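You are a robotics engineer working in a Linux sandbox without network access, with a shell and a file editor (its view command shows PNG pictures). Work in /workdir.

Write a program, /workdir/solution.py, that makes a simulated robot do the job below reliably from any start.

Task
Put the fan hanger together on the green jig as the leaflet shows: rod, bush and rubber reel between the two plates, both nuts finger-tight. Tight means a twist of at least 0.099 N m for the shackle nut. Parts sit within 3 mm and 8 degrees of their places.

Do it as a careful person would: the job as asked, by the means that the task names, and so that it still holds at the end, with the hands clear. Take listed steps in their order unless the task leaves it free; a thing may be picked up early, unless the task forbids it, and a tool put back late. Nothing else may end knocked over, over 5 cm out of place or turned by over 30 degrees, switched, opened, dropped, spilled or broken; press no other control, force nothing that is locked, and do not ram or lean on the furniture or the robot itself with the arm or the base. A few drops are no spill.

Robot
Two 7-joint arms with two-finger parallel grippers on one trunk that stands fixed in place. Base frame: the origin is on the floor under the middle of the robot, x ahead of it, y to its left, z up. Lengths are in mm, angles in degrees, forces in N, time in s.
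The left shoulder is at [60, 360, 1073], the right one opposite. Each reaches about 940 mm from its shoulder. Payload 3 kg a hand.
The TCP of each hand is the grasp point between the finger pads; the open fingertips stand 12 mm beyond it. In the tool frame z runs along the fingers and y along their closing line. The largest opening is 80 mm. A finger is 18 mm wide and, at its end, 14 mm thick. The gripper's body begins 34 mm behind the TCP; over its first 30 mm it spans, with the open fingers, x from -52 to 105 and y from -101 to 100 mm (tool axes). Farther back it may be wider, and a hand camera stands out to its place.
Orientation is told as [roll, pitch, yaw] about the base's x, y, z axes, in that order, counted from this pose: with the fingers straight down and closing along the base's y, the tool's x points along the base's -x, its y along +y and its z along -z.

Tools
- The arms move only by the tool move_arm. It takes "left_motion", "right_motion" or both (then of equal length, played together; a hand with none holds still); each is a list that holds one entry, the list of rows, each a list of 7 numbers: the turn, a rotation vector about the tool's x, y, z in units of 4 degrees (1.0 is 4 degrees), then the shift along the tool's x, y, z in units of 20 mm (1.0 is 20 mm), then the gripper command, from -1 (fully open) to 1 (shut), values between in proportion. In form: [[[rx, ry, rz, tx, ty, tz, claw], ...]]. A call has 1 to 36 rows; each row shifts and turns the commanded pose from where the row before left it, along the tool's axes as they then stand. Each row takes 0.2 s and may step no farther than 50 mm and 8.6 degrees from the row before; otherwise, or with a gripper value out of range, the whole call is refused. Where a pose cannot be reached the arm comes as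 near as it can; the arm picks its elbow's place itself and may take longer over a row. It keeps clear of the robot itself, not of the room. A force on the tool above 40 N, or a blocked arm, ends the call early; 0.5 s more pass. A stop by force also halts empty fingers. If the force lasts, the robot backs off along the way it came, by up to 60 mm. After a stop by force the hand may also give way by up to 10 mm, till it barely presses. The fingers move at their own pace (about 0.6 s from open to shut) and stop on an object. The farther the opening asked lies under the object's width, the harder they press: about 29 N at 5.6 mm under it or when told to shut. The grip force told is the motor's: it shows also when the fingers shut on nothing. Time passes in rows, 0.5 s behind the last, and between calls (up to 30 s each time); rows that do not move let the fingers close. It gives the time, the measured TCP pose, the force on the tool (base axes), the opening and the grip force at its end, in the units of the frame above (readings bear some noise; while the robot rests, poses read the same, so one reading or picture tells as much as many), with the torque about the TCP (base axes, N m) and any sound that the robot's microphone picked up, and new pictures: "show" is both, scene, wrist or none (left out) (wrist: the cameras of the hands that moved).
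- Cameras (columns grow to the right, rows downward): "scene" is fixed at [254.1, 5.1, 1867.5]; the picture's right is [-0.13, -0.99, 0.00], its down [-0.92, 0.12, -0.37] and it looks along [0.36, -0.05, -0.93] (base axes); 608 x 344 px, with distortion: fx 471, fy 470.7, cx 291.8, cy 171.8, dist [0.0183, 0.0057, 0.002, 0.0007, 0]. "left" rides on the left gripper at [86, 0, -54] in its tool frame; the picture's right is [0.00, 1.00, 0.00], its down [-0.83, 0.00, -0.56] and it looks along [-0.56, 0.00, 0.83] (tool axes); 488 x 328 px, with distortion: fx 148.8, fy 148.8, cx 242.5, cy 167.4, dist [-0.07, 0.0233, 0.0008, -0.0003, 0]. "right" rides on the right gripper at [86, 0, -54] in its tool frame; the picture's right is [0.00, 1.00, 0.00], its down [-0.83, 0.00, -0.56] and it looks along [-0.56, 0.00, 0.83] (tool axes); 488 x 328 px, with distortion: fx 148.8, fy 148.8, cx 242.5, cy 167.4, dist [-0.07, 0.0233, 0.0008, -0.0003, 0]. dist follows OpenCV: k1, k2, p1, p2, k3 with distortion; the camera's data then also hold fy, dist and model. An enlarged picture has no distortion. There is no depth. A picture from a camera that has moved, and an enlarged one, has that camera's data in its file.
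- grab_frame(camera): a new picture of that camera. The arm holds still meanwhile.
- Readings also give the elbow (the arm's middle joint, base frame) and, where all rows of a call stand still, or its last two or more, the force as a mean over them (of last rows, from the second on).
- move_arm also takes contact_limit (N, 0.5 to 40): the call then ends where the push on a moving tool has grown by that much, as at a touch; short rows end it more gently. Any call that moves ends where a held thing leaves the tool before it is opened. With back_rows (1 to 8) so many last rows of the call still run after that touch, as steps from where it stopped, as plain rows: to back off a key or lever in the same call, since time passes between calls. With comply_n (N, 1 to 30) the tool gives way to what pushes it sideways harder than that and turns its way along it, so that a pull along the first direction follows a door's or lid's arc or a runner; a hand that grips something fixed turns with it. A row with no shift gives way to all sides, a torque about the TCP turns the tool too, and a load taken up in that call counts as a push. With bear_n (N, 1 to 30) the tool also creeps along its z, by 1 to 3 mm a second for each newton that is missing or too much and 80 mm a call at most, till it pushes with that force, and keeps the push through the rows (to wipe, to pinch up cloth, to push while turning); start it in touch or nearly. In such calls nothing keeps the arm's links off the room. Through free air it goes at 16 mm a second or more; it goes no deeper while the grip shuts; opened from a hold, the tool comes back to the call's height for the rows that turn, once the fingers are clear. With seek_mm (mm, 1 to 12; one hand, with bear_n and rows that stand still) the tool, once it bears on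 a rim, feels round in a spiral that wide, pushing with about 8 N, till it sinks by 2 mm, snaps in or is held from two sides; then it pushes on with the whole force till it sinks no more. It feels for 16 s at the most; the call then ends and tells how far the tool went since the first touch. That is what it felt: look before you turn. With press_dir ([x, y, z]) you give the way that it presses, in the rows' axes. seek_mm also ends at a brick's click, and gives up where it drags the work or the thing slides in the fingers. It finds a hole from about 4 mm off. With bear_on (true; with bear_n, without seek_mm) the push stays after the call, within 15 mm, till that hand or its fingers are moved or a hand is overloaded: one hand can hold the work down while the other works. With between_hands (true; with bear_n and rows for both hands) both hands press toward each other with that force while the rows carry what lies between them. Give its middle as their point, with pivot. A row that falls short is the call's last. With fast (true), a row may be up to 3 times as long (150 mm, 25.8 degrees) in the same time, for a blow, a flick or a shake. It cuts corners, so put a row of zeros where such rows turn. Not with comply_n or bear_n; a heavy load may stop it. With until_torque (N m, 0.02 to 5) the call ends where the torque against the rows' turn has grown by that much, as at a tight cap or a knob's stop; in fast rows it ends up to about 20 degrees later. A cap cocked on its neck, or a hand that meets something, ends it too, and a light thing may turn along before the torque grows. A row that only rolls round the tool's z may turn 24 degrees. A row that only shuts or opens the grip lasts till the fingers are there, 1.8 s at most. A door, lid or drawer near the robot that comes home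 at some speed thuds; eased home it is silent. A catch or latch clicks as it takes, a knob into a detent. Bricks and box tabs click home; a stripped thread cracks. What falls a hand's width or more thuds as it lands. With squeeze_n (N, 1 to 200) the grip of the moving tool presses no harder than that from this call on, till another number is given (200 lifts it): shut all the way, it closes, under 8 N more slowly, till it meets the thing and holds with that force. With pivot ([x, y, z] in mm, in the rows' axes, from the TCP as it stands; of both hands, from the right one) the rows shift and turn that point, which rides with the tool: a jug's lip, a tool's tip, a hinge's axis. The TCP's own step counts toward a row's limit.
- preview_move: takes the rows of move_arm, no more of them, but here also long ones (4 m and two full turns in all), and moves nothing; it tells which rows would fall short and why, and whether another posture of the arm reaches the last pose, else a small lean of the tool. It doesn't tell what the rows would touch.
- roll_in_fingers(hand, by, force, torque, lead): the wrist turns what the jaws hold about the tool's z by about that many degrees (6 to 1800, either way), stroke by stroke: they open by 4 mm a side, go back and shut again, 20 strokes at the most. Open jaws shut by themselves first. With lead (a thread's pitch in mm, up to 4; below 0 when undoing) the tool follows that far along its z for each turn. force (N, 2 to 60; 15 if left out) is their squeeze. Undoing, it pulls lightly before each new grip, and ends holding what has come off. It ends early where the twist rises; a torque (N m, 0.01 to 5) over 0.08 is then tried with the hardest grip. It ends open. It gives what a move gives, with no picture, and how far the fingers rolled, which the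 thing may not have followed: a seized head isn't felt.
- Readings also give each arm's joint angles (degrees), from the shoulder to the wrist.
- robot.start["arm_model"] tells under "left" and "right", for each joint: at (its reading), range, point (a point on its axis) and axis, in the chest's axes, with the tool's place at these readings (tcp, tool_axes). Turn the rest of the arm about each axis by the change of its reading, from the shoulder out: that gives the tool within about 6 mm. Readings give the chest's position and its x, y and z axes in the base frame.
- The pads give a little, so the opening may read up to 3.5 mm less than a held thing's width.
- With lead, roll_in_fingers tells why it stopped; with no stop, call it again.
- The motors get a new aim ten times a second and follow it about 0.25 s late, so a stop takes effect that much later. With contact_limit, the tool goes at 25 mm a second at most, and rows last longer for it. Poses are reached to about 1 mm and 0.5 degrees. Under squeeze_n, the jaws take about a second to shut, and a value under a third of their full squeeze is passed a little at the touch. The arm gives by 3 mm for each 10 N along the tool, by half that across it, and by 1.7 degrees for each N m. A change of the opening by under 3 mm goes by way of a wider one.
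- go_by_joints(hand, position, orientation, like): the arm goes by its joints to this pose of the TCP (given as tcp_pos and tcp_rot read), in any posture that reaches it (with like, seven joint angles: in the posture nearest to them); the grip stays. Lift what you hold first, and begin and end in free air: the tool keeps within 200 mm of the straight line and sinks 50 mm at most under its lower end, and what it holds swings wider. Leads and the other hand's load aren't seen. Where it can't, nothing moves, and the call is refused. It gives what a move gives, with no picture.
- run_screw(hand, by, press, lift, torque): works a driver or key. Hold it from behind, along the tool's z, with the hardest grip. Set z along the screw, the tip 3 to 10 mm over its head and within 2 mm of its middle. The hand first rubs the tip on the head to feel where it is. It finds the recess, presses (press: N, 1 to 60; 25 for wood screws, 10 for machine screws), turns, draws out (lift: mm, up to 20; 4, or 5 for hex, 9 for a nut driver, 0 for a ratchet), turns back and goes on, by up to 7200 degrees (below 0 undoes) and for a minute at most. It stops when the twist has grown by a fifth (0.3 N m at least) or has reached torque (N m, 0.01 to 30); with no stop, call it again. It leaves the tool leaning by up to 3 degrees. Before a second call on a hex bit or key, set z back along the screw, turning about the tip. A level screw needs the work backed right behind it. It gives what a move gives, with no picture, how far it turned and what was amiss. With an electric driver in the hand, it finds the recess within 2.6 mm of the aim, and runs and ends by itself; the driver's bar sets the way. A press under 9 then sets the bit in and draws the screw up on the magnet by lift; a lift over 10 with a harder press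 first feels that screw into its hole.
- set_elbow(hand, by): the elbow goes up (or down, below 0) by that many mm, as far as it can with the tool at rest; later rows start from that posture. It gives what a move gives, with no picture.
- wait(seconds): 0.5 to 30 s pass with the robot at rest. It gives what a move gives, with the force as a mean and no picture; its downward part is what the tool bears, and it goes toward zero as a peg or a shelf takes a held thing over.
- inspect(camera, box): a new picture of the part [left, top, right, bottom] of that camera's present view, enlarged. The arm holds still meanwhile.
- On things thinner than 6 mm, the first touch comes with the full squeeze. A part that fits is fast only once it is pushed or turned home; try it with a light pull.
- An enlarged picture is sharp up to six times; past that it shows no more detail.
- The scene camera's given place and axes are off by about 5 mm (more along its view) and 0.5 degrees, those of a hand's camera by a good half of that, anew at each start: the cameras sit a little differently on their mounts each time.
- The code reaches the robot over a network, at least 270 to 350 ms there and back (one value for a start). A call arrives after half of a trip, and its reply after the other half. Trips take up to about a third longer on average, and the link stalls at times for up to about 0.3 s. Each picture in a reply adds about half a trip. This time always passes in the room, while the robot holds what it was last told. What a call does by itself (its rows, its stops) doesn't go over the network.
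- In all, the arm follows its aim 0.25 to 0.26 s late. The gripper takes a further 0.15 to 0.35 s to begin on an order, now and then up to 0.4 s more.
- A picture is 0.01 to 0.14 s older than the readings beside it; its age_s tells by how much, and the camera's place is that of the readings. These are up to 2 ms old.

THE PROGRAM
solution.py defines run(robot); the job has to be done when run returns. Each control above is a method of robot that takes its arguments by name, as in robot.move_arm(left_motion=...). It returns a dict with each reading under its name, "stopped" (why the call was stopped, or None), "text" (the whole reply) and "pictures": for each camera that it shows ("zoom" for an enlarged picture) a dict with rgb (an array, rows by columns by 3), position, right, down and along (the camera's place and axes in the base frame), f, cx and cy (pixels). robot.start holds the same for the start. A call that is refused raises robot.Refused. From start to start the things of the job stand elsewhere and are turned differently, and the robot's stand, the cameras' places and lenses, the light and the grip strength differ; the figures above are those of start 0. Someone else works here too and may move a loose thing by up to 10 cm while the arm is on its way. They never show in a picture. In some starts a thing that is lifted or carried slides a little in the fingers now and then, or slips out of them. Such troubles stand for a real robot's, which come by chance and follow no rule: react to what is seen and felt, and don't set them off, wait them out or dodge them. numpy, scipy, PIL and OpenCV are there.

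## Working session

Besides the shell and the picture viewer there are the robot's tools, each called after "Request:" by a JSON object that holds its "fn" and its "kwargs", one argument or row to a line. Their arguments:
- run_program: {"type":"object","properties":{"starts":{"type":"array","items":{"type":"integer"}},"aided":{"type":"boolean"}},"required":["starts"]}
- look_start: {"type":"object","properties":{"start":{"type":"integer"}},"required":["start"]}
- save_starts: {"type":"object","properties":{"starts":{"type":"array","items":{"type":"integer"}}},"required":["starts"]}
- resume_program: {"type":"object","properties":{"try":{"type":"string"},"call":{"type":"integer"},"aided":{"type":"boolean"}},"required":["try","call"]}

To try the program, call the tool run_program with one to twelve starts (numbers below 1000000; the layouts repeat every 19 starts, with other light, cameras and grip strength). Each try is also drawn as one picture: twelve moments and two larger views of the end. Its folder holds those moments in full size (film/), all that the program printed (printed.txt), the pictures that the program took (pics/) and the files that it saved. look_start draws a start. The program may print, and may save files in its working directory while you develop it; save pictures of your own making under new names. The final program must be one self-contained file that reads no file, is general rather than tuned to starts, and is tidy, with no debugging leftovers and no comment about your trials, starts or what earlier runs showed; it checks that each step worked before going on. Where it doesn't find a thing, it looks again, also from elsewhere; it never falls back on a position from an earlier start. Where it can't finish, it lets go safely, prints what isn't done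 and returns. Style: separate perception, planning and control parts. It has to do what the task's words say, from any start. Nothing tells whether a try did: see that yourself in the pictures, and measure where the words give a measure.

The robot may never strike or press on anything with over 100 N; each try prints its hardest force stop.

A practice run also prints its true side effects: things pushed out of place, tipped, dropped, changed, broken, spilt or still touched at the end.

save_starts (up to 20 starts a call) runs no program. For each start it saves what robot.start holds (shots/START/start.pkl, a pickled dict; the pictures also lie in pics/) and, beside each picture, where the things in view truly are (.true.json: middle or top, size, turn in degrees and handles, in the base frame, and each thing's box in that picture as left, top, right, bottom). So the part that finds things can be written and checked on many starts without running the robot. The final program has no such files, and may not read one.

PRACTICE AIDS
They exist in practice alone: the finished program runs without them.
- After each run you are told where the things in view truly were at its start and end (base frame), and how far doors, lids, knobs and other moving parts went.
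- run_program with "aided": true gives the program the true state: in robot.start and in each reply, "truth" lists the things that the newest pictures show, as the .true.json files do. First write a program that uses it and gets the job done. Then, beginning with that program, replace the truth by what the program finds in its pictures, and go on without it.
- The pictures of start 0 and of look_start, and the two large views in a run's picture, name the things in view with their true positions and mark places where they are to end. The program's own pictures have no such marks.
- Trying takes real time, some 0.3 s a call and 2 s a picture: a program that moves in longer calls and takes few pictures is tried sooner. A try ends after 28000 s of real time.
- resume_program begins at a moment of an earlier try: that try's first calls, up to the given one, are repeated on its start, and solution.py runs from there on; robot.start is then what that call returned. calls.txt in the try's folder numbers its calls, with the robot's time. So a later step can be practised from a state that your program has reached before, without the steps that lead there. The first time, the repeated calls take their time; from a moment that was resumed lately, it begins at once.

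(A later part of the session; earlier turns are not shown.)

Request:
{"fn": "run_program", "kwargs": {
  "starts": [190,191,192,193,194,195,196,197,198,199,200,201]
}}

```text
start 190: the program ran to its end; ended at 844 s after 463 calls; force stops 0; side effects: none; picture: runs/025_start190/film.png
truly, at the start (base frame, mm): white down rod middle [600.0, 36.0, 826.0], turned -82.0 degrees; shackle bolt middle [676.0, 225.0, 822.0], turned -107.0 degrees; shackle plate middle [697.0, 352.0, 817.0], turned -52.0 degrees; shackle bolt middle [579.0, 390.0, 822.0], turned -8.0 degrees; shackle plate middle [662.0, 324.0, 817.0], turned -52.0 degrees; brass reel bush middle [675.0, -104.0, 810.0], turned -116.0 degrees; rubber hanger reel middle [799.0, -133.0, 810.0], turned -105.0 degrees; shackle nut middle [650.0, 192.0, 804.0], turned 98.0 degrees; shackle nut middle [599.0, 214.0, 804.0], turned 83.0 degrees; wooden rod rest middle [600.0, 36.0, 812.0], turned -82.0 degrees; wooden parts board middle [696.0, 351.0, 808.0], turned -52.0 degrees; burnt stator middle [945.0, -65.0, 919.0], turned 90.0 degrees; scorched rotor ring middle [945.0, -65.0, 865.0], turned 110.0 degrees; scorched rotor ring middle [945.0, -65.0, 839.0], turned 100.0 degrees; spent capacitor middle [905.0, 80.0, 827.0], turned -130.0 degrees; scorched rotor ring middle [945.0, -65.0, 813.0], turned 90.0 degrees
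truly, at the end (base frame, mm): white down rod middle [740.0, 46.0, 827.0], turned -90.0 degrees; shackle bolt middle [741.0, 148.0, 830.0], turned -98.0 degrees; shackle plate middle [741.0, 174.0, 838.0], turned -91.0 degrees; shackle bolt middle [741.0, 200.0, 830.0], turned -37.0 degrees; shackle plate middle [741.0, 174.0, 815.0], turned -90.0 degrees; brass reel bush middle [741.0, 200.0, 827.0], turned -84.0 degrees; rubber hanger reel middle [741.0, 200.0, 827.0], turned 81.0 degrees; shackle nut middle [741.0, 148.0, 844.0], turned -33.0 degrees; shackle nut middle [741.0, 200.0, 844.0], turned 23.0 degrees; wooden parts board middle [696.0, 351.0, 808.0], turned -52.0 degrees
Trying again: the reel does not go into its place
The hanger is together and both nuts are tight.

start 191: the program ran to its end; ended at 1384 s after 618 calls; force stops 1, the hardest at 40 N; side effects: none; picture: runs/025_start191/film.png
truly, at the start (base frame, mm): white down rod middle [459.0, -146.0, 826.0], turned -88.0 degrees; shackle bolt middle [445.0, 60.0, 822.0], turned -55.0 degrees; shackle plate middle [599.0, 215.0, 817.0], turned -119.0 degrees; shackle bolt middle [634.0, 109.0, 822.0], turned 127.0 degrees; shackle plate middle [559.0, 236.0, 817.0], turned -119.0 degrees; brass reel bush middle [528.0, -156.0, 810.0], turned -16.0 degrees; rubber hanger reel middle [632.0, -270.0, 810.0], turned 118.0 degrees; shackle nut middle [514.0, 96.0, 804.0], turned 118.0 degrees; shackle nut middle [494.0, 27.0, 804.0], turned -74.0 degrees; burnt stator middle [795.0, -215.0, 919.0], turned 90.0 degrees; scorched rotor ring middle [795.0, -215.0, 865.0], turned 110.0 degrees; scorched rotor ring middle [795.0, -215.0, 839.0], turned 100.0 degrees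; wooden rod rest middle [459.0, -146.0, 812.0], turned -88.0 degrees; scorched rotor ring middle [795.0, -215.0, 813.0], turned 90.0 degrees; spent capacitor middle [755.0, -70.0, 827.0], turned -130.0 degrees; spent capacitor middle [805.0, -90.0, 827.0], turned 160.0 degrees
truly, at the end (base frame, mm): white down rod middle [590.0, -104.0, 826.0], turned -90.0 degrees; shackle bolt middle [590.0, 50.0, 830.0], turned -97.0 degrees; shackle plate middle [591.0, 24.0, 815.0], turned -90.0 degrees; shackle bolt middle [590.0, -2.0, 830.0], turned 142.0 degrees; shackle plate middle [590.0, 24.0, 838.0], turned -90.0 degrees; brass reel bush middle [591.0, 50.0, 826.0], turned -84.0 degrees; rubber hanger reel middle [591.0, 50.0, 826.0], turned 148.0 degrees; shackle nut middle [590.0, -2.0, 844.0], turned 12.0 degrees; shackle nut middle [590.0, 50.0, 844.0], turned -138.0 degrees; hanger leaflet middle [644.0, -567.0, 933.0], turned -103.0 degrees
truly, parts that move: slate fan motor shaft turns from 0 (shut) to 360 (open) degrees: 0 at the start, 0 to 0 on the way, 0 at the end
Trying again: the bolt is not in the fingers
Trying again: the bolt is not in the fingers
Trying again: the reel does not go into its place
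Trying again: the rod is not in the fingers
Trying again: the rod is not where it was seen
Trying again: stopped in row 7 (left hand): the force on the tool passed its limit at 40 N (the readings are from after the stop); the commanded pose is now the measured one
The hanger is together and both nuts are tight.

start 192: the program ran to its end; ended at 782 s after 380 calls; force stops 0; side effects: none; picture: runs/025_start192/film.png
truly, at the start (base frame, mm): white down rod middle [611.0, -67.0, 826.0], turned -86.0 degrees; shackle bolt middle [591.0, 82.0, 822.0], turned -180.0 degrees; shackle plate middle [611.0, 296.0, 817.0], turned -98.0 degrees; shackle bolt middle [547.0, 3.0, 822.0], turned 9.0 degrees; shackle plate middle [567.0, 303.0, 817.0], turned -98.0 degrees; brass reel bush middle [582.0, -300.0, 810.0], turned -82.0 degrees; rubber hanger reel middle [691.0, -237.0, 810.0], turned 116.0 degrees; shackle nut middle [634.0, 127.0, 804.0], turned 108.0 degrees; shackle nut middle [620.0, 164.0, 804.0], turned -67.0 degrees; wooden parts board middle [610.0, 296.0, 808.0], turned -98.0 degrees; wooden rod rest middle [611.0, -67.0, 812.0], turned -86.0 degrees; burnt stator middle [895.0, -165.0, 919.0], turned 90.0 degrees; scorched rotor ring middle [895.0, -165.0, 865.0], turned 110.0 degrees; scorched rotor ring middle [895.0, -165.0, 839.0], turned 100.0 degrees; spent capacitor middle [855.0, -20.0, 827.0], turned -130.0 degrees; scorched rotor ring middle [895.0, -165.0, 813.0], turned 90.0 degrees
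truly, at the end (base frame, mm): white down rod middle [690.0, -54.0, 826.0], turned -90.0 degrees; shackle bolt middle [690.0, 100.0, 830.0], turned 143.0 degrees; shackle plate middle [690.0, 74.0, 838.0], turned -90.0 degrees; shackle bolt middle [690.0, 48.0, 830.0], turned 22.0 degrees; shackle plate middle [690.0, 74.0, 814.0], turned -90.0 degrees; brass reel bush middle [690.0, 100.0, 826.0], turned -31.0 degrees; rubber hanger reel middle [690.0, 100.0, 826.0], turned -133.0 degrees; shackle nut middle [690.0, 48.0, 844.0], turned -14.0 degrees; shackle nut middle [690.0, 100.0, 844.0], turned -80.0 degrees; wooden parts board middle [610.0, 296.0, 808.0], turned -98.0 degrees; hanger leaflet middle [758.0, -515.0, 933.0], turned -104.0 degrees
Trying again: the reel is not in the fingers
The hanger is together and both nuts are tight.

start 193: the program ran to its end; ended at 803 s after 395 calls; force stops 0; side effects: none; picture: runs/025_start193/film.png
truly, at the start (base frame, mm): white down rod middle [518.0, -54.0, 826.0], turned -112.0 degrees; shackle bolt middle [468.0, 283.0, 822.0], turned 126.0 degrees; shackle plate middle [621.0, 234.0, 817.0], turned -75.0 degrees; shackle bolt middle [745.0, 7.0, 822.0], turned 103.0 degrees; shackle plate middle [578.0, 223.0, 817.0], turned -75.0 degrees; brass reel bush middle [684.0, -233.0, 810.0], turned -120.0 degrees; rubber hanger reel middle [620.0, -222.0, 810.0], turned -116.0 degrees; shackle nut middle [525.0, 138.0, 804.0], turned 89.0 degrees; shackle nut middle [483.0, 113.0, 804.0], turned -173.0 degrees; wooden rod rest middle [518.0, -54.0, 812.0], turned -112.0 degrees; wooden parts board middle [620.0, 234.0, 808.0], turned -75.0 degrees; wound stator middle [848.0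, 408.0, 879.0], turned 100.0 degrees; burnt stator middle [845.0, -165.0, 919.0], turned 90.0 degrees; beige motor cover middle [853.0, 225.0, 817.0], turned 90.0 degrees; scorched rotor ring middle [845.0, -165.0, 865.0], turned 110.0 degrees; spent capacitor middle [805.0, -20.0, 827.0], turned -130.0 degrees
truly, at the end (base frame, mm): white down rod middle [640.0, -54.0, 826.0], turned -90.0 degrees; shackle bolt middle [640.0, 100.0, 830.0], turned 83.0 degrees; shackle plate middle [640.0, 74.0, 814.0], turned -89.0 degrees; shackle bolt middle [640.0, 48.0, 830.0], turned -158.0 degrees; shackle plate middle [640.0, 75.0, 838.0], turned -91.0 degrees; brass reel bush middle [640.0, 100.0, 826.0], turned -21.0 degrees; rubber hanger reel middle [640.0, 100.0, 826.0], turned -104.0 degrees; shackle nut middle [640.0, 48.0, 844.0], turned 17.0 degrees; shackle nut middle [640.0, 100.0, 844.0], turned -177.0 degrees; hanger leaflet middle [708.0, -514.0, 933.0], turned -104.0 degrees; wooden parts board middle [620.0, 234.0, 808.0], turned -75.0 degrees
Trying again: the bush is not in the fingers
The hanger is together and both nuts are tight.

start 194: the program ran to its end; ended at 1160 s after 560 calls; force stops 0; side effects: none; picture: runs/025_start194/film.png
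truly, at the start (base frame, mm): white down rod middle [651.0, -181.0, 826.0], turned -88.0 degrees; shackle bolt middle [872.0, 59.0, 822.0], turned -25.0 degrees; shackle plate middle [745.0, 175.0, 817.0], turned -122.0 degrees; shackle bolt middle [710.0, -73.0, 822.0], turned 5.0 degrees; shackle plate middle [707.0, 198.0, 817.0], turned -122.0 degrees; brass reel bush middle [812.0, -279.0, 810.0], turned 142.0 degrees; rubber hanger reel middle [714.0, -268.0, 810.0], turned -71.0 degrees; shackle nut middle [714.0, 46.0, 804.0], turned 110.0 degrees; shackle nut middle [636.0, -38.0, 804.0], turned -145.0 degrees; wooden rod rest middle [651.0, -181.0, 812.0], turned -88.0 degrees; wooden parts board middle [744.0, 175.0, 808.0], turned -122.0 degrees
truly, at the end (base frame, mm): white down rod middle [790.0, -153.0, 826.0], turned 90.0 degrees; shackle bolt middle [790.0, -52.0, 830.0], turned -38.0 degrees; shackle plate middle [790.0, -26.0, 838.0], turned 89.0 degrees; shackle bolt middle [790.0, 0.0, 830.0], turned -37.0 degrees; shackle plate middle [791.0, -25.0, 815.0], turned -90.0 degrees; brass reel bush middle [790.0, 0.0, 826.0], turned -112.0 degrees; rubber hanger reel middle [790.0, 0.0, 826.0], turned -159.0 degrees; shackle nut middle [789.0, -52.0, 844.0], turned 136.0 degrees; shackle nut middle [789.0, 0.0, 844.0], turned -74.0 degrees
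Trying again: the bush is not where it was seen
The hanger is together and both nuts are tight.

start 195: the program ran to its end; ended at 871 s after 415 calls; force stops 0; side effects: none; picture: runs/025_start195/film.png
truly, at the start (base frame, mm): white down rod middle [672.0, -53.0, 826.0], turned -77.0 degrees; shackle bolt middle [830.0, 3.0, 822.0], turned -165.0 degrees; shackle plate middle [760.0, 253.0, 817.0], turned -78.0 degrees; shackle bolt middle [795.0, 12.0, 827.0], turned -29.0 degrees; shackle plate middle [716.0, 244.0, 817.0], turned -78.0 degrees; brass reel bush middle [738.0, -103.0, 810.0], turned -32.0 degrees; rubber hanger reel middle [817.0, -206.0, 810.0], turned -97.0 degrees; shackle nut middle [730.0, 111.0, 804.0], turned 102.0 degrees; shackle nut middle [652.0, 86.0, 804.0], turned 69.0 degrees; wooden parts board middle [758.0, 253.0, 808.0], turned -78.0 degrees; wooden rod rest middle [672.0, -53.0, 812.0], turned -77.0 degrees; burnt stator middle [995.0, -165.0, 919.0], turned 90.0 degrees; scorched rotor ring middle [995.0, -165.0, 865.0], turned 110.0 degrees; hanger leaflet middle [858.0, -514.0, 933.0], turned -104.0 degrees; scorched rotor ring middle [995.0, -165.0, 839.0], turned 100.0 degrees; scorched rotor ring middle [995.0, -165.0, 813.0], turned 90.0 degrees
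truly, at the end (base frame, mm): white down rod middle [790.0, -54.0, 826.0], turned 90.0 degrees; shackle bolt middle [790.0, 100.0, 830.0], turned 143.0 degrees; shackle plate middle [790.0, 75.0, 838.0], turned -91.0 degrees; shackle bolt middle [790.0, 48.0, 830.0], turned -38.0 degrees; shackle plate middle [791.0, 74.0, 814.0], turned -90.0 degrees; brass reel bush middle [790.0, 100.0, 826.0], turned -144.0 degrees; rubber hanger reel middle [791.0, 100.0, 826.0], turned -17.0 degrees; shackle nut middle [790.0, 48.0, 844.0], turned -47.0 degrees; shackle nut middle [790.0, 100.0, 844.0], turned 29.0 degrees
Trying again: the bush is not where it was seen
Trying again: the nut is not in the fingers
The hanger is together and both nuts are tight.

start 196: the program ran to its end; ended at 832 s after 421 calls; force stops 0; side effects: none; picture: runs/025_start196/film.png
truly, at the start (base frame, mm): white down rod middle [616.0, -126.0, 826.0], turned -90.0 degrees; shackle bolt middle [580.0, 281.0, 822.0], turned -64.0 degrees; shackle plate middle [695.0, 170.0, 817.0], turned -100.0 degrees; shackle bolt middle [530.0, 235.0, 822.0], turned 35.0 degrees; shackle plate middle [650.0, 178.0, 817.0], turned -100.0 degrees; brass reel bush middle [537.0, -170.0, 810.0], turned 143.0 degrees; rubber hanger reel middle [745.0, -269.0, 810.0], turned 45.0 degrees; shackle nut middle [529.0, 77.0, 804.0], turned 81.0 degrees; shackle nut middle [591.0, 29.0, 804.0], turned -79.0 degrees; wooden rod rest middle [616.0, -126.0, 812.0], turned -90.0 degrees; wooden parts board middle [693.0, 170.0, 808.0], turned -100.0 degrees; wound stator middle [898.0, 358.0, 879.0], turned 100.0 degrees; grey motor cover middle [898.0, 358.0, 818.0], turned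 90.0 degrees; beige motor cover middle [903.0, 175.0, 817.0], turned 90.0 degrees; burnt stator middle [895.0, -215.0, 919.0], turned 90.0 degrees; scorched rotor ring middle [895.0, -215.0, 865.0], turned 110.0 degrees
truly, at the end (base frame, mm): white down rod middle [690.0, -104.0, 826.0], turned -90.0 degrees; shackle bolt middle [690.0, -2.0, 830.0], turned -98.0 degrees; shackle plate middle [690.0, 25.0, 815.0], turned -88.0 degrees; shackle bolt middle [690.0, 50.0, 830.0], turned -37.0 degrees; shackle plate middle [689.0, 25.0, 838.0], turned -90.0 degrees; brass reel bush middle [690.0, 50.0, 826.0], turned 155.0 degrees; rubber hanger reel middle [690.0, 50.0, 826.0], turned 8.0 degrees; shackle nut middle [689.0, 50.0, 844.0], turned 79.0 degrees; shackle nut middle [689.0, -2.0, 844.0], turned 103.0 degrees; hanger leaflet middle [758.0, -564.0, 933.0], turned -104.0 degrees
Trying again: the bolt is not in the fingers
Trying again: the plate is not in the fingers
The hanger is together and both nuts are tight.

start 197: the program ran to its end; ended at 785 s after 392 calls; force stops 0; side effects: none; picture: runs/025_start197/film.png
truly, at the start (base frame, mm): white down rod middle [543.0, -162.0, 826.0], turned -85.0 degrees; shackle bolt middle [623.0, 52.0, 805.0], turned 79.0 degrees; shackle plate middle [712.0, 237.0, 817.0], turned -73.0 degrees; shackle bolt middle [600.0, 285.0, 822.0], turned -4.0 degrees; shackle plate middle [669.0, 223.0, 817.0], turned -73.0 degrees; brass reel bush middle [628.0, -217.0, 810.0], turned -73.0 degrees; rubber hanger reel middle [752.0, -240.0, 810.0], turned 142.0 degrees; shackle nut middle [595.0, 97.0, 804.0], turned -65.0 degrees; shackle nut middle [546.0, 34.0, 804.0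], turned -130.0 degrees; wooden parts board middle [710.0, 236.0, 808.0], turned -73.0 degrees; wooden rod rest middle [543.0, -162.0, 812.0], turned -85.0 degrees; burnt stator middle [895.0, -215.0, 919.0], turned 90.0 degrees; hanger leaflet middle [758.0, -564.0, 933.0], turned -104.0 degrees; wound stator middle [898.0, 358.0, 879.0], turned 100.0 degrees; scorched rotor ring middle [895.0, -215.0, 865.0], turned 110.0 degrees; scorched rotor ring middle [895.0, -215.0, 839.0], turned 100.0 degrees
truly, at the end (base frame, mm): white down rod middle [690.0, -103.0, 826.0], turned -90.0 degrees; shackle bolt middle [690.0, 50.0, 830.0], turned 143.0 degrees; shackle plate middle [690.0, 25.0, 814.0], turned -89.0 degrees; shackle bolt middle [690.0, -2.0, 830.0], turned -38.0 degrees; shackle plate middle [689.0, 25.0, 838.0], turned -90.0 degrees; brass reel bush middle [689.0, 50.0, 826.0], turned -27.0 degrees; rubber hanger reel middle [689.0, 51.0, 826.0], turned 116.0 degrees; shackle nut middle [690.0, -2.0, 844.0], turned -149.0 degrees; shackle nut middle [690.0, 50.0, 844.0], turned -105.0 degrees; hanger leaflet middle [758.0, -564.0, 933.0], turned -104.0 degrees
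truly, parts that move: slate fan motor shaft turns from 0 (shut) to 360 (open) degrees: 0 at the start, 0 to 0 on the way, 0 at the end
Trying again: the bolt is not in the fingers
The hanger is together and both nuts are tight.

start 198: the program ran to its end; ended at 733 s after 364 calls; force stops 0; side effects: none; picture: runs/025_start198/film.png
truly, at the start (base frame, mm): white down rod middle [654.0, -142.0, 826.0], turned -80.0 degrees; shackle bolt middle [786.0, 139.0, 822.0], turned 73.0 degrees; shackle plate middle [709.0, 294.0, 817.0], turned -113.0 degrees; shackle bolt middle [866.0, 20.0, 822.0], turned 93.0 degrees; shackle plate middle [667.0, 311.0, 817.0], turned -113.0 degrees; brass reel bush middle [717.0, -151.0, 810.0], turned -126.0 degrees; rubber hanger reel middle [846.0, -218.0, 810.0], turned -95.0 degrees; shackle nut middle [729.0, 165.0, 804.0], turned 116.0 degrees; shackle nut middle [640.0, 151.0, 804.0], turned -56.0 degrees; wooden rod rest middle [654.0, -142.0, 812.0], turned -80.0 degrees; wooden parts board middle [707.0, 294.0, 808.0], turned -113.0 degrees
truly, at the end (base frame, mm): white down rod middle [790.0, -54.0, 826.0], turned 90.0 degrees; shackle bolt middle [790.0, 100.0, 830.0], turned 22.0 degrees; shackle plate middle [790.0, 74.0, 838.0], turned -90.0 degrees; shackle bolt middle [790.0, 48.0, 830.0], turned 142.0 degrees; shackle plate middle [790.0, 74.0, 814.0], turned -90.0 degrees; brass reel bush middle [790.0, 100.0, 826.0], turned -134.0 degrees; rubber hanger reel middle [790.0, 100.0, 826.0], turned -44.0 degrees; shackle nut middle [790.0, 48.0, 844.0], turned 18.0 degrees; shackle nut middle [790.0, 100.0, 844.0], turned -75.0 degrees
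The hanger is together and both nuts are tight.

start 199: the program ran to its end; ended at 709 s after 363 calls; force stops 0; side effects: none; picture: runs/025_start199/film.png
truly, at the start (base frame, mm): white down rod middle [529.0, -150.0, 826.0], turned -92.0 degrees; shackle bolt middle [710.0, 13.0, 822.0], turned 165.0 degrees; shackle plate middle [641.0, 252.0, 817.0], turned -94.0 degrees; shackle bolt middle [580.0, -43.0, 822.0], turned -68.0 degrees; shackle plate middle [596.0, 256.0, 817.0], turned -94.0 degrees; brass reel bush middle [473.0, -276.0, 810.0], turned -95.0 degrees; rubber hanger reel middle [624.0, -279.0, 810.0], turned -108.0 degrees; shackle nut middle [490.0, 78.0, 804.0], turned 68.0 degrees; shackle nut middle [561.0, 74.0, 804.0], turned 12.0 degrees; wooden rod rest middle [529.0, -150.0, 812.0], turned -92.0 degrees; burnt stator middle [845.0, -215.0, 919.0], turned 90.0 degrees; wooden parts board middle [639.0, 253.0, 808.0], turned -94.0 degrees; scorched rotor ring middle [845.0, -215.0, 865.0], turned 110.0 degrees; spent capacitor middle [805.0, -70.0, 827.0], turned -130.0 degrees; scorched rotor ring middle [845.0, -215.0, 839.0], turned 100.0 degrees; scorched rotor ring middle [845.0, -215.0, 813.0], turned 90.0 degrees
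truly, at the end (base frame, mm): white down rod middle [640.0, -104.0, 826.0], turned -90.0 degrees; shackle bolt middle [640.0, -2.0, 830.0], turned 142.0 degrees; shackle plate middle [640.0, 25.0, 814.0], turned -89.0 degrees; shackle bolt middle [640.0, 50.0, 830.0], turned -158.0 degrees; shackle plate middle [640.0, 25.0, 838.0], turned -91.0 degrees; brass reel bush middle [640.0, 50.0, 826.0], turned 23.0 degrees; rubber hanger reel middle [640.0, 50.0, 826.0], turned -109.0 degrees; shackle nut middle [640.0, 50.0, 844.0], turned 49.0 degrees; shackle nut middle [640.0, -2.0, 844.0], turned 169.0 degrees; hanger leaflet middle [710.0, -565.0, 933.0], turned -103.0 degrees
The hanger is together and both nuts are tight.

start 200: the program ran to its end; ended at 812 s after 387 calls; force stops 0; side effects: none; picture: runs/025_start200/film.png
truly, at the start (base frame, mm): white down rod middle [663.0, -99.0, 826.0], turned -87.0 degrees; shackle bolt middle [599.0, 7.0, 822.0], turned -19.0 degrees; shackle plate middle [686.0, 235.0, 817.0], turned -81.0 degrees; shackle bolt middle [747.0, -44.0, 827.0], turned -40.0 degrees; shackle plate middle [642.0, 228.0, 817.0], turned -81.0 degrees; brass reel bush middle [709.0, -266.0, 810.0], turned 3.0 degrees; rubber hanger reel middle [756.0, -288.0, 810.0], turned -103.0 degrees; shackle nut middle [722.0, 143.0, 804.0], turned 62.0 degrees; shackle nut middle [675.0, 130.0, 804.0], turned 59.0 degrees; wooden rod rest middle [663.0, -99.0, 812.0], turned -87.0 degrees; wooden parts board middle [685.0, 235.0, 808.0], turned -81.0 degrees; burnt stator middle [945.0, -215.0, 919.0], turned 90.0 degrees; scorched rotor ring middle [945.0, -215.0, 865.0], turned 110.0 degrees; scorched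 rotor ring middle [945.0, -215.0, 839.0], turned 100.0 degrees; spent capacitor middle [905.0, -70.0, 827.0], turned -130.0 degrees; scorched rotor ring middle [945.0, -215.0, 813.0], turned 90.0 degrees
truly, at the end (base frame, mm): white down rod middle [740.0, -103.0, 826.0], turned 90.0 degrees; shackle bolt middle [740.0, 50.0, 830.0], turned 23.0 degrees; shackle plate middle [740.0, 24.0, 838.0], turned -90.0 degrees; shackle bolt middle [740.0, -2.0, 830.0], turned -98.0 degrees; shackle plate middle [740.0, 25.0, 814.0], turned -89.0 degrees; brass reel bush middle [740.0, 50.0, 826.0], turned 109.0 degrees; rubber hanger reel middle [740.0, 50.0, 826.0], turned 32.0 degrees; shackle nut middle [740.0, -2.0, 844.0], turned -43.0 degrees; shackle nut middle [740.0, 50.0, 844.0], turned 17.0 degrees; hanger leaflet middle [775.0, -566.0, 933.0], turned -103.0 degrees
Trying again: the reel is not where it was seen
The hanger is together and both nuts are tight.

start 201: the program ran to its end; ended at 738 s after 375 calls; force stops 0; side effects: none; picture: runs/025_start201/film.png
truly, at the start (base frame, mm): white down rod middle [690.0, -36.0, 826.0], turned -62.0 degrees; shackle bolt middle [828.0, 310.0, 822.0], turned 169.0 degrees; shackle plate middle [707.0, 295.0, 817.0], turned -90.0 degrees; shackle bolt middle [621.0, 178.0, 822.0], turned -37.0 degrees; shackle plate middle [662.0, 295.0, 817.0], turned -90.0 degrees; brass reel bush middle [667.0, -233.0, 810.0], turned -112.0 degrees; rubber hanger reel middle [660.0, -180.0, 810.0], turned -95.0 degrees; shackle nut middle [707.0, 171.0, 804.0], turned 61.0 degrees; shackle nut middle [763.0, 210.0, 804.0], turned 102.0 degrees; wooden rod rest middle [690.0, -36.0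, 812.0], turned -62.0 degrees; wooden parts board middle [705.0, 295.0, 808.0], turned -90.0 degrees
truly, at the end (base frame, mm): white down rod middle [790.0, -4.0, 826.0], turned -90.0 degrees; shackle bolt middle [790.0, 98.0, 830.0], turned 142.0 degrees; shackle plate middle [790.0, 124.0, 814.0], turned -89.0 degrees; shackle bolt middle [790.0, 150.0, 830.0], turned -97.0 degrees; shackle plate middle [790.0, 124.0, 838.0], turned -90.0 degrees; brass reel bush middle [790.0, 150.0, 826.0], turned -98.0 degrees; rubber hanger reel middle [790.0, 150.0, 826.0], turned -168.0 degrees; shackle nut middle [790.0, 150.0, 844.0], turned 21.0 degrees; shackle nut middle [790.0, 98.0, 844.0], turned -113.0 degrees
truly, parts that move: slate fan motor shaft turns from 0 (shut) to 360 (open) degrees: 0 at the start, 0 to 0 on the way, 0 at the end
The hanger is together and both nuts are tight.
```

```bash
cd /workdir; ls runs/025_start190; ls runs/025_start190/pics | grep -v json | tr '\n' ' '; echo; sed -n 130,260p runs/025_start190/calls.txt | cut -c1-110 | awk '{printf "%s | ", $0} NR%4==0{print ""}'
```

```text
calls.txt
film
film.png
pics
printed.txt
solution.py
000_left.png 000_right.png 000_scene.png 004_left.png 005_zoom.png 007_left.png 008_zoom.png 011_left.png 012_zoom.png 014_left.png 015_zoom.png 018_left.png 019_zoom.png 022_zoom.png 025_zoom.png 028_zoom.png 032_right.png 033_zoom.png 036_right.png 037_zoom.png 040_right.png 041_zoom.png 043_right.png 044_zoom.png 047_right.png 048_zoom.png 051_zoom.png 054_zoom.png 057_zoom.png 061_zoom.png 065_zoom.png 072_zoom.png 073_zoom.png 078_zoom.png 081_zoom.png 084_zoom.png 087_zoom.png 094_zoom.png 095_zoom.png 100_zoom.png 105_zoom.png 109_zoom.png 113_zoom.png 118_zoom.png 122_zoom.png 127_zoom.png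 130_zoom.png 132_zoom.png 136_zoom.png 142_zoom.png 143_zoom.png 148_zoom.png 151_zoom.png 154_zoom.png 157_zoom.png 164_zoom.png 165_zoom.png 169_zoom.png 172_zoom.png 175_zoom.png 178_zoom.png 187_zoom.png 188_zoom.png 192_zoom.png 196_zoom.png 200_zoom.png 205_zoom.png 209_zoom.png 213_zoom.png 217_zoom.png 222_zoom.png 226_zoom.png 230_zoom.png 234_zoom.png 239_zoom.png 243_zoom.png 247_zoom.png 255_zoom.png 258_zoom.png 265_zoom.png 266_zoom.png 270_zoom.png 274_zoom.png 278_zoom.png 280_zoom.png 283_zoom.png 289_zoom.png 290_zoom.png 295_zoom.png 298_zoom.png 300_zoom.png 303_zoom.png 309_zoom.png 310_zoom.png 315_zoom.png 318_zoom.png 320_zoom.png 323_zoom.png 330_zoom.png 331_zoom.png 335_zoom.png 338_zoom.png 340_zoom.png 341_zoom.png 349_zoom.png 356_zoom.png 363_zoom.png 371_zoom.png 378_zoom.png 385_zoom.png 393_zoom.png 400_zoom.png 405_zoom.png 409_zoom.png 412_zoom.png 418_zoom.png 419_zoom.png 423_zoom.png 426_zoom.png 429_zoom.png 430_zoom.png 437_zoom.png 444_zoom.png 452_zoom.png 459_zoom.png 466_zoom.png 473_zoom.png 481_zoom.png 488_zoom.png 493_zoom.png 496_zoom.png 497_zoom.png 503_zoom.png 505_zoom.png 506_zoom.png 507_zoom.png 508_zoom.png 
130 268.5 s move_arm | 131 268.8 s inspect | 132 270.0 s move_arm | 133 272.2 s move_arm | 
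134 273.6 s move_arm | 135 276.0 s move_arm | 136 279.7 s move_arm | 137 280.0 s inspect | 
138 280.7 s inspect | 139 282.4 s move_arm | 140 283.8 s move_arm | 141 290.1 s move_arm | 
142 290.4 s inspect | 143 292.2 s move_arm | 144 294.2 s move_arm | 145 294.6 s inspect | 
146 302.9 s move_arm | 147 303.2 s inspect | 148 305.9 s move_arm | 149 308.6 s move_arm | 
150 308.9 s inspect | 151 310.2 s move_arm | 152 312.6 s move_arm | 153 314.5 s move_arm | 
154 316.9 s move_arm | 155 325.2 s move_arm | 156 330.0 s move_arm | 157 330.3 s inspect | 
158 331.3 s inspect | 159 333.7 s move_arm | 160 334.9 s move_arm | 161 336.5 s move_arm | 
162 336.8 s inspect | 163 338.6 s move_arm | 164 339.6 s move_arm | 165 341.3 s move_arm | 
166 341.6 s inspect | 167 343.5 s move_arm | 168 344.7 s move_arm | 169 346.4 s move_arm | 
170 346.7 s inspect | 171 348.7 s move_arm | 172 349.9 s move_arm | 173 351.4 s move_arm | 
174 351.7 s inspect | 175 353.5 s move_arm | 176 354.9 s move_arm | 177 356.2 s move_arm | 
178 356.5 s inspect | 179 358.4 s move_arm | 180 359.8 s move_arm | 181 361.5 s move_arm | 
182 361.8 s inspect | 183 363.7 s move_arm | 184 365.1 s move_arm | 185 366.5 s move_arm | 
186 366.8 s inspect | 187 368.7 s move_arm | 188 369.9 s move_arm | 189 371.3 s move_arm | 
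190 371.6 s inspect | 191 373.5 s move_arm | 192 374.9 s move_arm | 193 376.5 s move_arm | 
194 376.8 s inspect | 195 378.7 s move_arm | 196 380.1 s move_arm | 197 381.7 s move_arm | 
198 382.0 s inspect | 199 383.9 s move_arm | 200 385.5 s move_arm | 201 387.0 s move_arm | 
202 387.3 s inspect | 203 389.1 s move_arm | 204 390.4 s move_arm | 205 392.0 s move_arm | 
206 392.3 s inspect | 207 394.2 s move_arm | 208 395.8 s move_arm | 209 397.4 s move_arm | 
210 397.7 s inspect | 211 399.6 s move_arm | 212 401.2 s move_arm | 213 403.7 s move_arm | 
214 404.0 s inspect | 215 408.5 s move_arm | 216 411.6 s move_arm | 217 412.9 s move_arm | 
218 415.4 s move_arm | 219 416.6 s move_arm | 220 421.6 s move_arm | 221 421.9 s inspect | 
222 424.5 s move_arm | 223 427.3 s move_arm | 224 427.6 s inspect | 225 429.0 s move_arm | 
226 431.2 s move_arm | 227 433.1 s move_arm | 228 435.5 s move_arm | 229 439.3 s move_arm | 
230 439.6 s inspect | 231 440.8 s inspect | 232 443.2 s move_arm | 233 444.6 s move_arm | 
234 446.3 s move_arm | 235 446.6 s inspect | 236 448.6 s move_arm | 237 449.8 s move_arm | 
238 454.7 s move_arm | 239 455.0 s inspect | 240 457.2 s move_arm | 241 459.2 s move_arm | 
242 459.5 s inspect | 243 463.5 s move_arm | 244 463.8 s inspect | 245 465.9 s move_arm | 
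246 468.1 s move_arm | 247 468.4 s inspect | 248 469.6 s move_arm | 249 471.8 s move_arm | 
250 473.2 s move_arm | 251 475.2 s move_arm | 252 477.8 s move_arm | 253 478.1 s inspect | 
254 478.9 s inspect | 255 480.5 s move_arm | 256 481.7 s move_arm | 257 488.0 s move_arm | 
258 488.4 s inspect | 259 490.5 s move_arm | 260 492.5 s move_arm | 
```

View /workdir/runs/025_start191/film.png

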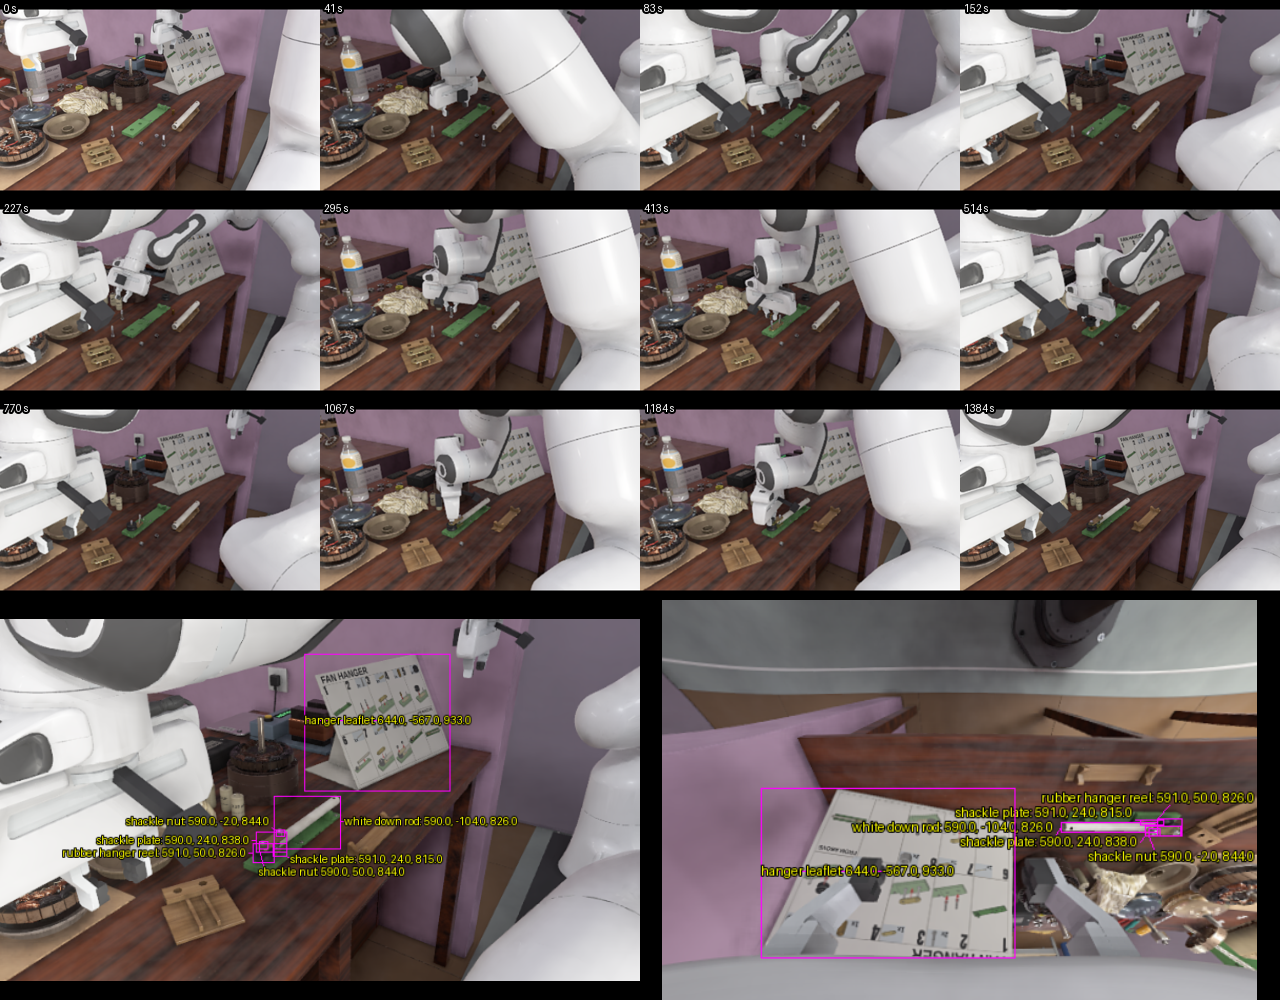

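```bash
cd /workdir; cat > pm.py <<'E'
import sys,cv2,numpy as np,glob
run=sys.argv[1]; ims=[]
for n in sys.argv[2:]:
    f=sorted(glob.glob(f'runs/{run}/pics/{int(n):03d}_*.png'))[0]; im=cv2.resize(cv2.imread(f),(488,328)); cv2.putText(im,n,(4,18),0,.6,(0,255,255),2); ims.append(im)
while len(ims)%3: ims.append(0*ims[0])
cv2.imwrite('v/a.png',np.vstack([np.hstack(ims[i:i+3]) for i in range(0,len(ims),3)]))
E
python3 pm.py 025_start190 172 175 178 187 188 192 196 247 258 265 266 270; cat runs/025_start190/pics/187_zoom.json; ls runs/025_start191/pics | grep -v json | sed 's/_zoom.png//' | tr '\n' ' '
```

```text
{"position": [729.7, 167.5, 979.2], "right": [-0.9654, 0.2605, -0.0121], "down": [0.2608, 0.9632, -0.064], "along": [-0.005, -0.0649, -0.9979], "f": 584.2, "cx": 241.7, "cy": -69.4, "age_s": 0.031}000_left.png 000_right.png 000_scene.png 004_left.png 005 007_left.png 008 011_left.png 012 014_left.png 015 018_left.png 019 022 025 028 032_right.png 033 036_right.png 037 039_right.png 040 043_right.png 044 046_right.png 047 050 053 056 059 062 079 080 081 082 083 085 090 094 101 108 111 123 124 125 126 127 129 132 135 142 143 147 150 153 156 162 163 168 172 176 180 182 185 192 193 197 200 203 206 212 213 218 221 225 228 234 235 240 244 248 252 256 261 265 269 273 278 282 286 290 295 302 305 312 313 317 320 324 327 336 337 338 339 340 342 346 349 353 357 358 359 360 361 362 364 371 374 383 389 392 396 406 412 415 419 424 425 426 427 428 429 431 435 438 441 447 448 452 455 457 460 467 468 472 475 477 480 486 487 491 494 497 498 505 512 519 527 534 541 548 555 563 568 571 574 580 581 585 588 590 591 599 606 613 620 627 635 642 649 654 657 658 663 665 666 667 668 
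```

View /workdir/v/a.png

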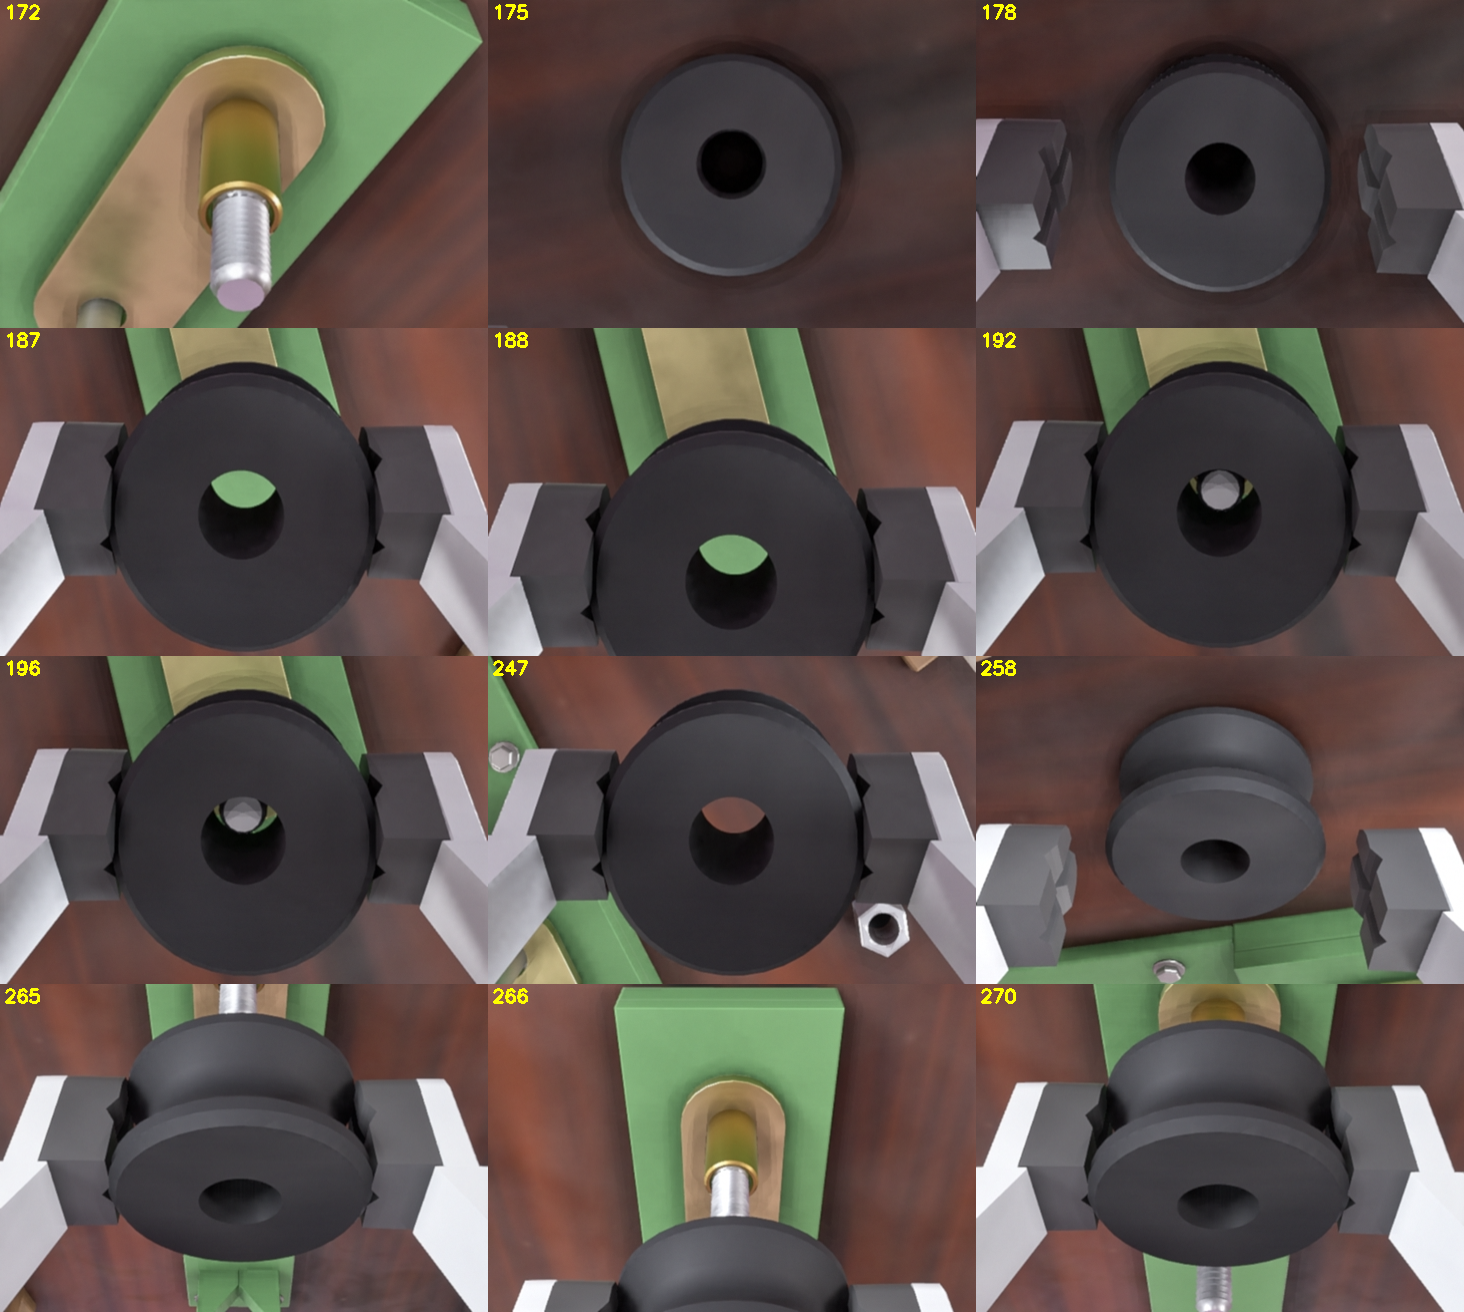

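```bash
cd /workdir; for n in 187 192 196 200 205 209 243; do cut -c1-140 runs/025_start190/pics/${n}_zoom.json; done; echo; for n in 228 234 240 244 248 290 324 327 346 349 364 371 374 383 389 392 396 406 412 415 419 424 431 435 438 441 447; do echo -n "$n "; cut -c1-140 runs/025_start191/pics/${n}_zoom.json; done; python3 pm.py 025_start191 234 240 327 346 349 364 371 374 383 389 392 396 406 412 415 419 424 431; awk '$1>=300 && $1<=400 {printf "%s | ", $0; if (NR%5==0) print ""}' runs/025_start191/calls.txt
```

```text
{"position": [729.7, 167.5, 979.2], "right": [-0.9654, 0.2605, -0.0121], "down": [0.2608, 0.9632, -0.064], "along": [-0.005, -0.0649, -0.997
{"position": [730.1, 170.1, 947.7], "right": [-0.965, 0.2608, -0.024], "down": [0.2619, 0.9627, -0.0685], "along": [0.0052, -0.0724, -0.9974
{"position": [730.2, 170.8, 948.0], "right": [-0.9651, 0.2608, -0.024], "down": [0.2618, 0.9627, -0.0685], "along": [0.0053, -0.0724, -0.997
{"position": [730.1, 168.4, 947.4], "right": [-0.9651, 0.2607, -0.0238], "down": [0.2617, 0.9627, -0.0687], "along": [0.0049, -0.0725, -0.99
{"position": [728.4, 169.9, 948.2], "right": [-0.965, 0.2611, -0.0259], "down": [0.2623, 0.9625, -0.0692], "along": [0.0069, -0.0736, -0.997
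{"position": [736.5, 175.0, 949.6], "right": [-0.9651, 0.2616, 0.0097], "down": [0.2581, 0.957, -0.1326], "along": [-0.044, -0.1255, -0.9911
{"position": [732.9, 168.6, 948.0], "right": [-0.9652, 0.2607, -0.0211], "down": [0.2615, 0.963, -0.0644], "along": [0.0036, -0.0677, -0.997

228 {"position": [584.4, -341.2, 886.1], "right": [-0.8398, 0.5429, -0.0032], "down": [0.4494, 0.6985, 0.5568], "along": [0.3045, 0.4661, -0.830
234 {"position": [587.8, -37.4, 936.9], "right": [-1.0, 0.0077, -0.0018], "down": [0.0054, 0.8267, 0.5626], "along": [0.0058, 0.5626, -0.8267], 
240 {"position": [590.4, -36.2, 905.9], "right": [-1.0, 0.0014, -0.0036], "down": [-0.0008, 0.8291, 0.559], "along": [0.0037, 0.559, -0.8291], "
244 {"position": [591.4, -35.4, 905.9], "right": [-1.0, 0.0013, 0.0011], "down": [0.0017, 0.8249, 0.5653], "along": [-0.0002, 0.5653, -0.8249], 
248 {"position": [589.9, -38.5, 906.0], "right": [-1.0, 0.0014, -0.0032], "down": [-0.0007, 0.8265, 0.5628], "along": [0.0035, 0.5628, -0.8265],
290 {"position": [592.5, -36.5, 906.2], "right": [-1.0, 0.0015, -0.0025], "down": [-0.0002, 0.8266, 0.5628], "along": [0.003, 0.5628, -0.8266], 
324 {"position": [454.7, -55.4, 929.3], "right": [0.9992, 0.0392, -0.0003], "down": [0.0327, -0.8268, 0.5615], "along": [0.0218, -0.5611, -0.827
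327 {"position": [454.3, -38.4, 899.2], "right": [0.9992, 0.0393, -0.0002], "down": [0.0326, -0.8268, 0.5616], "along": [0.0219, -0.5612, -0.827
346 {"position": [445.4, -94.9, 939.3], "right": [0.9122, 0.0526, 0.4063], "down": [-0.1782, -0.8419, 0.5093], "along": [0.3688, -0.537, -0.7587
349 {"position": [433.5, -68.4, 911.7], "right": [0.9138, 0.0366, 0.4044], "down": [-0.1956, -0.8332, 0.5172], "along": [0.3559, -0.5517, -0.754
364 {"position": [402.1, -297.8, 1114.1], "right": [-0.0019, 1.0, -0.0039], "down": [0.8276, 0.0037, 0.5613], "along": [0.5613, -0.0022, -0.8276
371 {"position": [446.7, -81.5, 940.4], "right": [0.9119, 0.0441, 0.4079], "down": [-0.1886, -0.8378, 0.5123], "along": [0.3643, -0.5442, -0.755
374 {"position": [465.2, -48.9, 880.2], "right": [0.9116, 0.0507, -0.4079], "down": [0.3633, -0.5634, 0.7421], "along": [-0.1922, -0.8247, -0.53
383 {"position": [444.5, -22.5, 913.9], "right": [0.8837, 0.0138, 0.468], "down": [-0.3838, -0.5511, 0.7409], "along": [0.2682, -0.8343, -0.4818
389 {"position": [460.3, -51.6, 937.7], "right": [0.9778, 0.0373, -0.206], "down": [0.1471, -0.8224, 0.5495], "along": [-0.1489, -0.5676, -0.809
392 {"position": [469.9, -35.1, 903.1], "right": [0.9784, 0.0131, -0.2064], "down": [0.1269, -0.8264, 0.5486], "along": [-0.1634, -0.5628, -0.81
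396 {"position": [448.7, -36.5, 902.4], "right": [0.9789, 0.0091, 0.2041], "down": [-0.1068, -0.829, 0.549], "along": [0.1741, -0.5592, -0.8105]
406 {"position": [487.3, -35.6, 939.2], "right": [0.8682, 0.03, -0.4952], "down": [0.3075, -0.8159, 0.4897], "along": [-0.3893, -0.5774, -0.7176
412 {"position": [454.9, -57.7, 932.2], "right": [0.9993, 0.0376, 0.0006], "down": [0.0309, -0.8281, 0.5596], "along": [0.0215, -0.5592, -0.8287
415 {"position": [470.8, -36.3, 904.0], "right": [0.9783, 0.0095, -0.2066], "down": [0.1242, -0.8256, 0.5505], "along": [-0.1652, -0.5642, -0.80
419 {"position": [470.9, -36.0, 902.7], "right": [0.9784, 0.0098, -0.2065], "down": [0.1246, -0.8253, 0.5508], "along": [-0.165, -0.5646, -0.808
424 {"position": [402.2, -157.7, 1114.2], "right": [-0.0013, 1.0, -0.0044], "down": [0.8276, 0.0035, 0.5614], "along": [0.5614, -0.0029, -0.8276
431 {"position": [402.9, -295.6, 1114.6], "right": [0.0027, 1.0, 0.0031], "down": [0.827, -0.004, 0.5621], "along": [0.5621, 0.001, -0.827], "f"
435 {"position": [468.7, -17.2, 939.1], "right": [0.9774, 0.0058, -0.2112], "down": [0.1235, -0.8271, 0.5483], "along": [-0.1715, -0.562, -0.809
438 {"position": [470.8, -11.4, 903.0], "right": [0.9785, 0.0058, -0.2062], "down": [0.1202, -0.8283, 0.5473], "along": [-0.1675, -0.5603, -0.81
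441 {"position": [470.8, -12.5, 901.8], "right": [0.977, -0.0034, -0.2133], "down": [0.1173, -0.8266, 0.5504], "along": [-0.1781, -0.5627, -0.80
447 {"position": [568.9, 2.2, 935.0], "right": [0.9264, -0.0089, 0.3765], "down": [-0.2218, -0.8209, 0.5263], "along": [0.3043, -0.5711, -0.7625
300 632.6 s inspect | 
301 633.2 s inspect | 302 635.9 s move_arm | 303 636.2 s inspect | 304 669.5 s move_arm | 305 676.0 s move_arm | 
306 676.4 s inspect | 307 694.8 s move_arm | 308 696.8 s move_arm | 309 697.2 s inspect | 310 715.6 s move_arm | 
311 717.7 s move_arm | 312 718.1 s inspect | 313 721.0 s move_arm | 314 727.1 s move_arm | 315 731.1 s move_arm | 
316 731.4 s inspect | 317 732.0 s inspect | 318 732.5 s inspect | 319 733.0 s inspect | 320 733.5 s inspect | 
321 734.1 s inspect | 322 736.8 s move_arm | 323 737.1 s inspect | 324 770.3 s move_arm | 325 776.5 s move_arm | 
326 781.5 s move_arm | 327 786.2 s go_by_joints | 328 791.2 s move_arm | 329 791.6 s inspect | 330 808.1 s move_arm | 
331 810.2 s move_arm | 332 810.6 s inspect | 333 813.0 s move_arm | 334 815.1 s move_arm | 335 816.3 s move_arm | 
336 818.6 s move_arm | 337 820.1 s move_arm | 338 822.3 s move_arm | 339 825.7 s move_arm | 340 826.0 s inspect | 
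341 830.2 s move_arm | 342 832.4 s move_arm | 343 834.0 s move_arm | 344 836.3 s move_arm | 345 840.0 s move_arm | 
346 840.5 s inspect | 347 848.1 s move_arm | 348 850.4 s move_arm | 349 850.8 s inspect | 350 859.6 s move_arm | 
351 861.9 s move_arm | 352 862.3 s inspect | 353 865.2 s move_arm | 354 866.6 s move_arm | 355 867.8 s move_arm | 
356 869.4 s move_arm | 357 870.6 s move_arm | 358 873.2 s move_arm | 359 874.6 s move_arm | 360 877.5 s move_arm | 
361 881.3 s move_arm | 362 881.7 s inspect | 363 885.5 s move_arm | 364 887.7 s move_arm | 365 889.2 s move_arm | 
366 891.4 s move_arm | 367 894.7 s move_arm | 368 895.0 s inspect | 369 902.3 s move_arm | 370 904.7 s move_arm | 
371 905.1 s inspect | 372 913.0 s move_arm | 373 915.3 s move_arm | 374 915.6 s inspect | 375 919.1 s move_arm | 
376 921.5 s move_arm | 377 927.5 s move_arm | 378 931.3 s move_arm | 379 931.7 s inspect | 380 932.3 s inspect | 
381 932.8 s inspect | 382 933.3 s inspect | 383 933.9 s inspect | 384 934.5 s inspect | 385 937.2 s move_arm | 
386 937.6 s inspect | 387 952.0 s move_arm | 388 957.8 s move_arm | 389 958.2 s inspect | 390 960.9 s move_arm | 
391 963.2 s move_arm | 392 963.6 s inspect | 393 966.8 s move_arm | 394 969.1 s move_arm | 395 969.5 s inspect | 
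396 971.6 s move_arm | 397 974.1 s move_arm | 398 975.5 s move_arm | 399 977.6 s move_arm | 400 980.3 s move_arm | 
```

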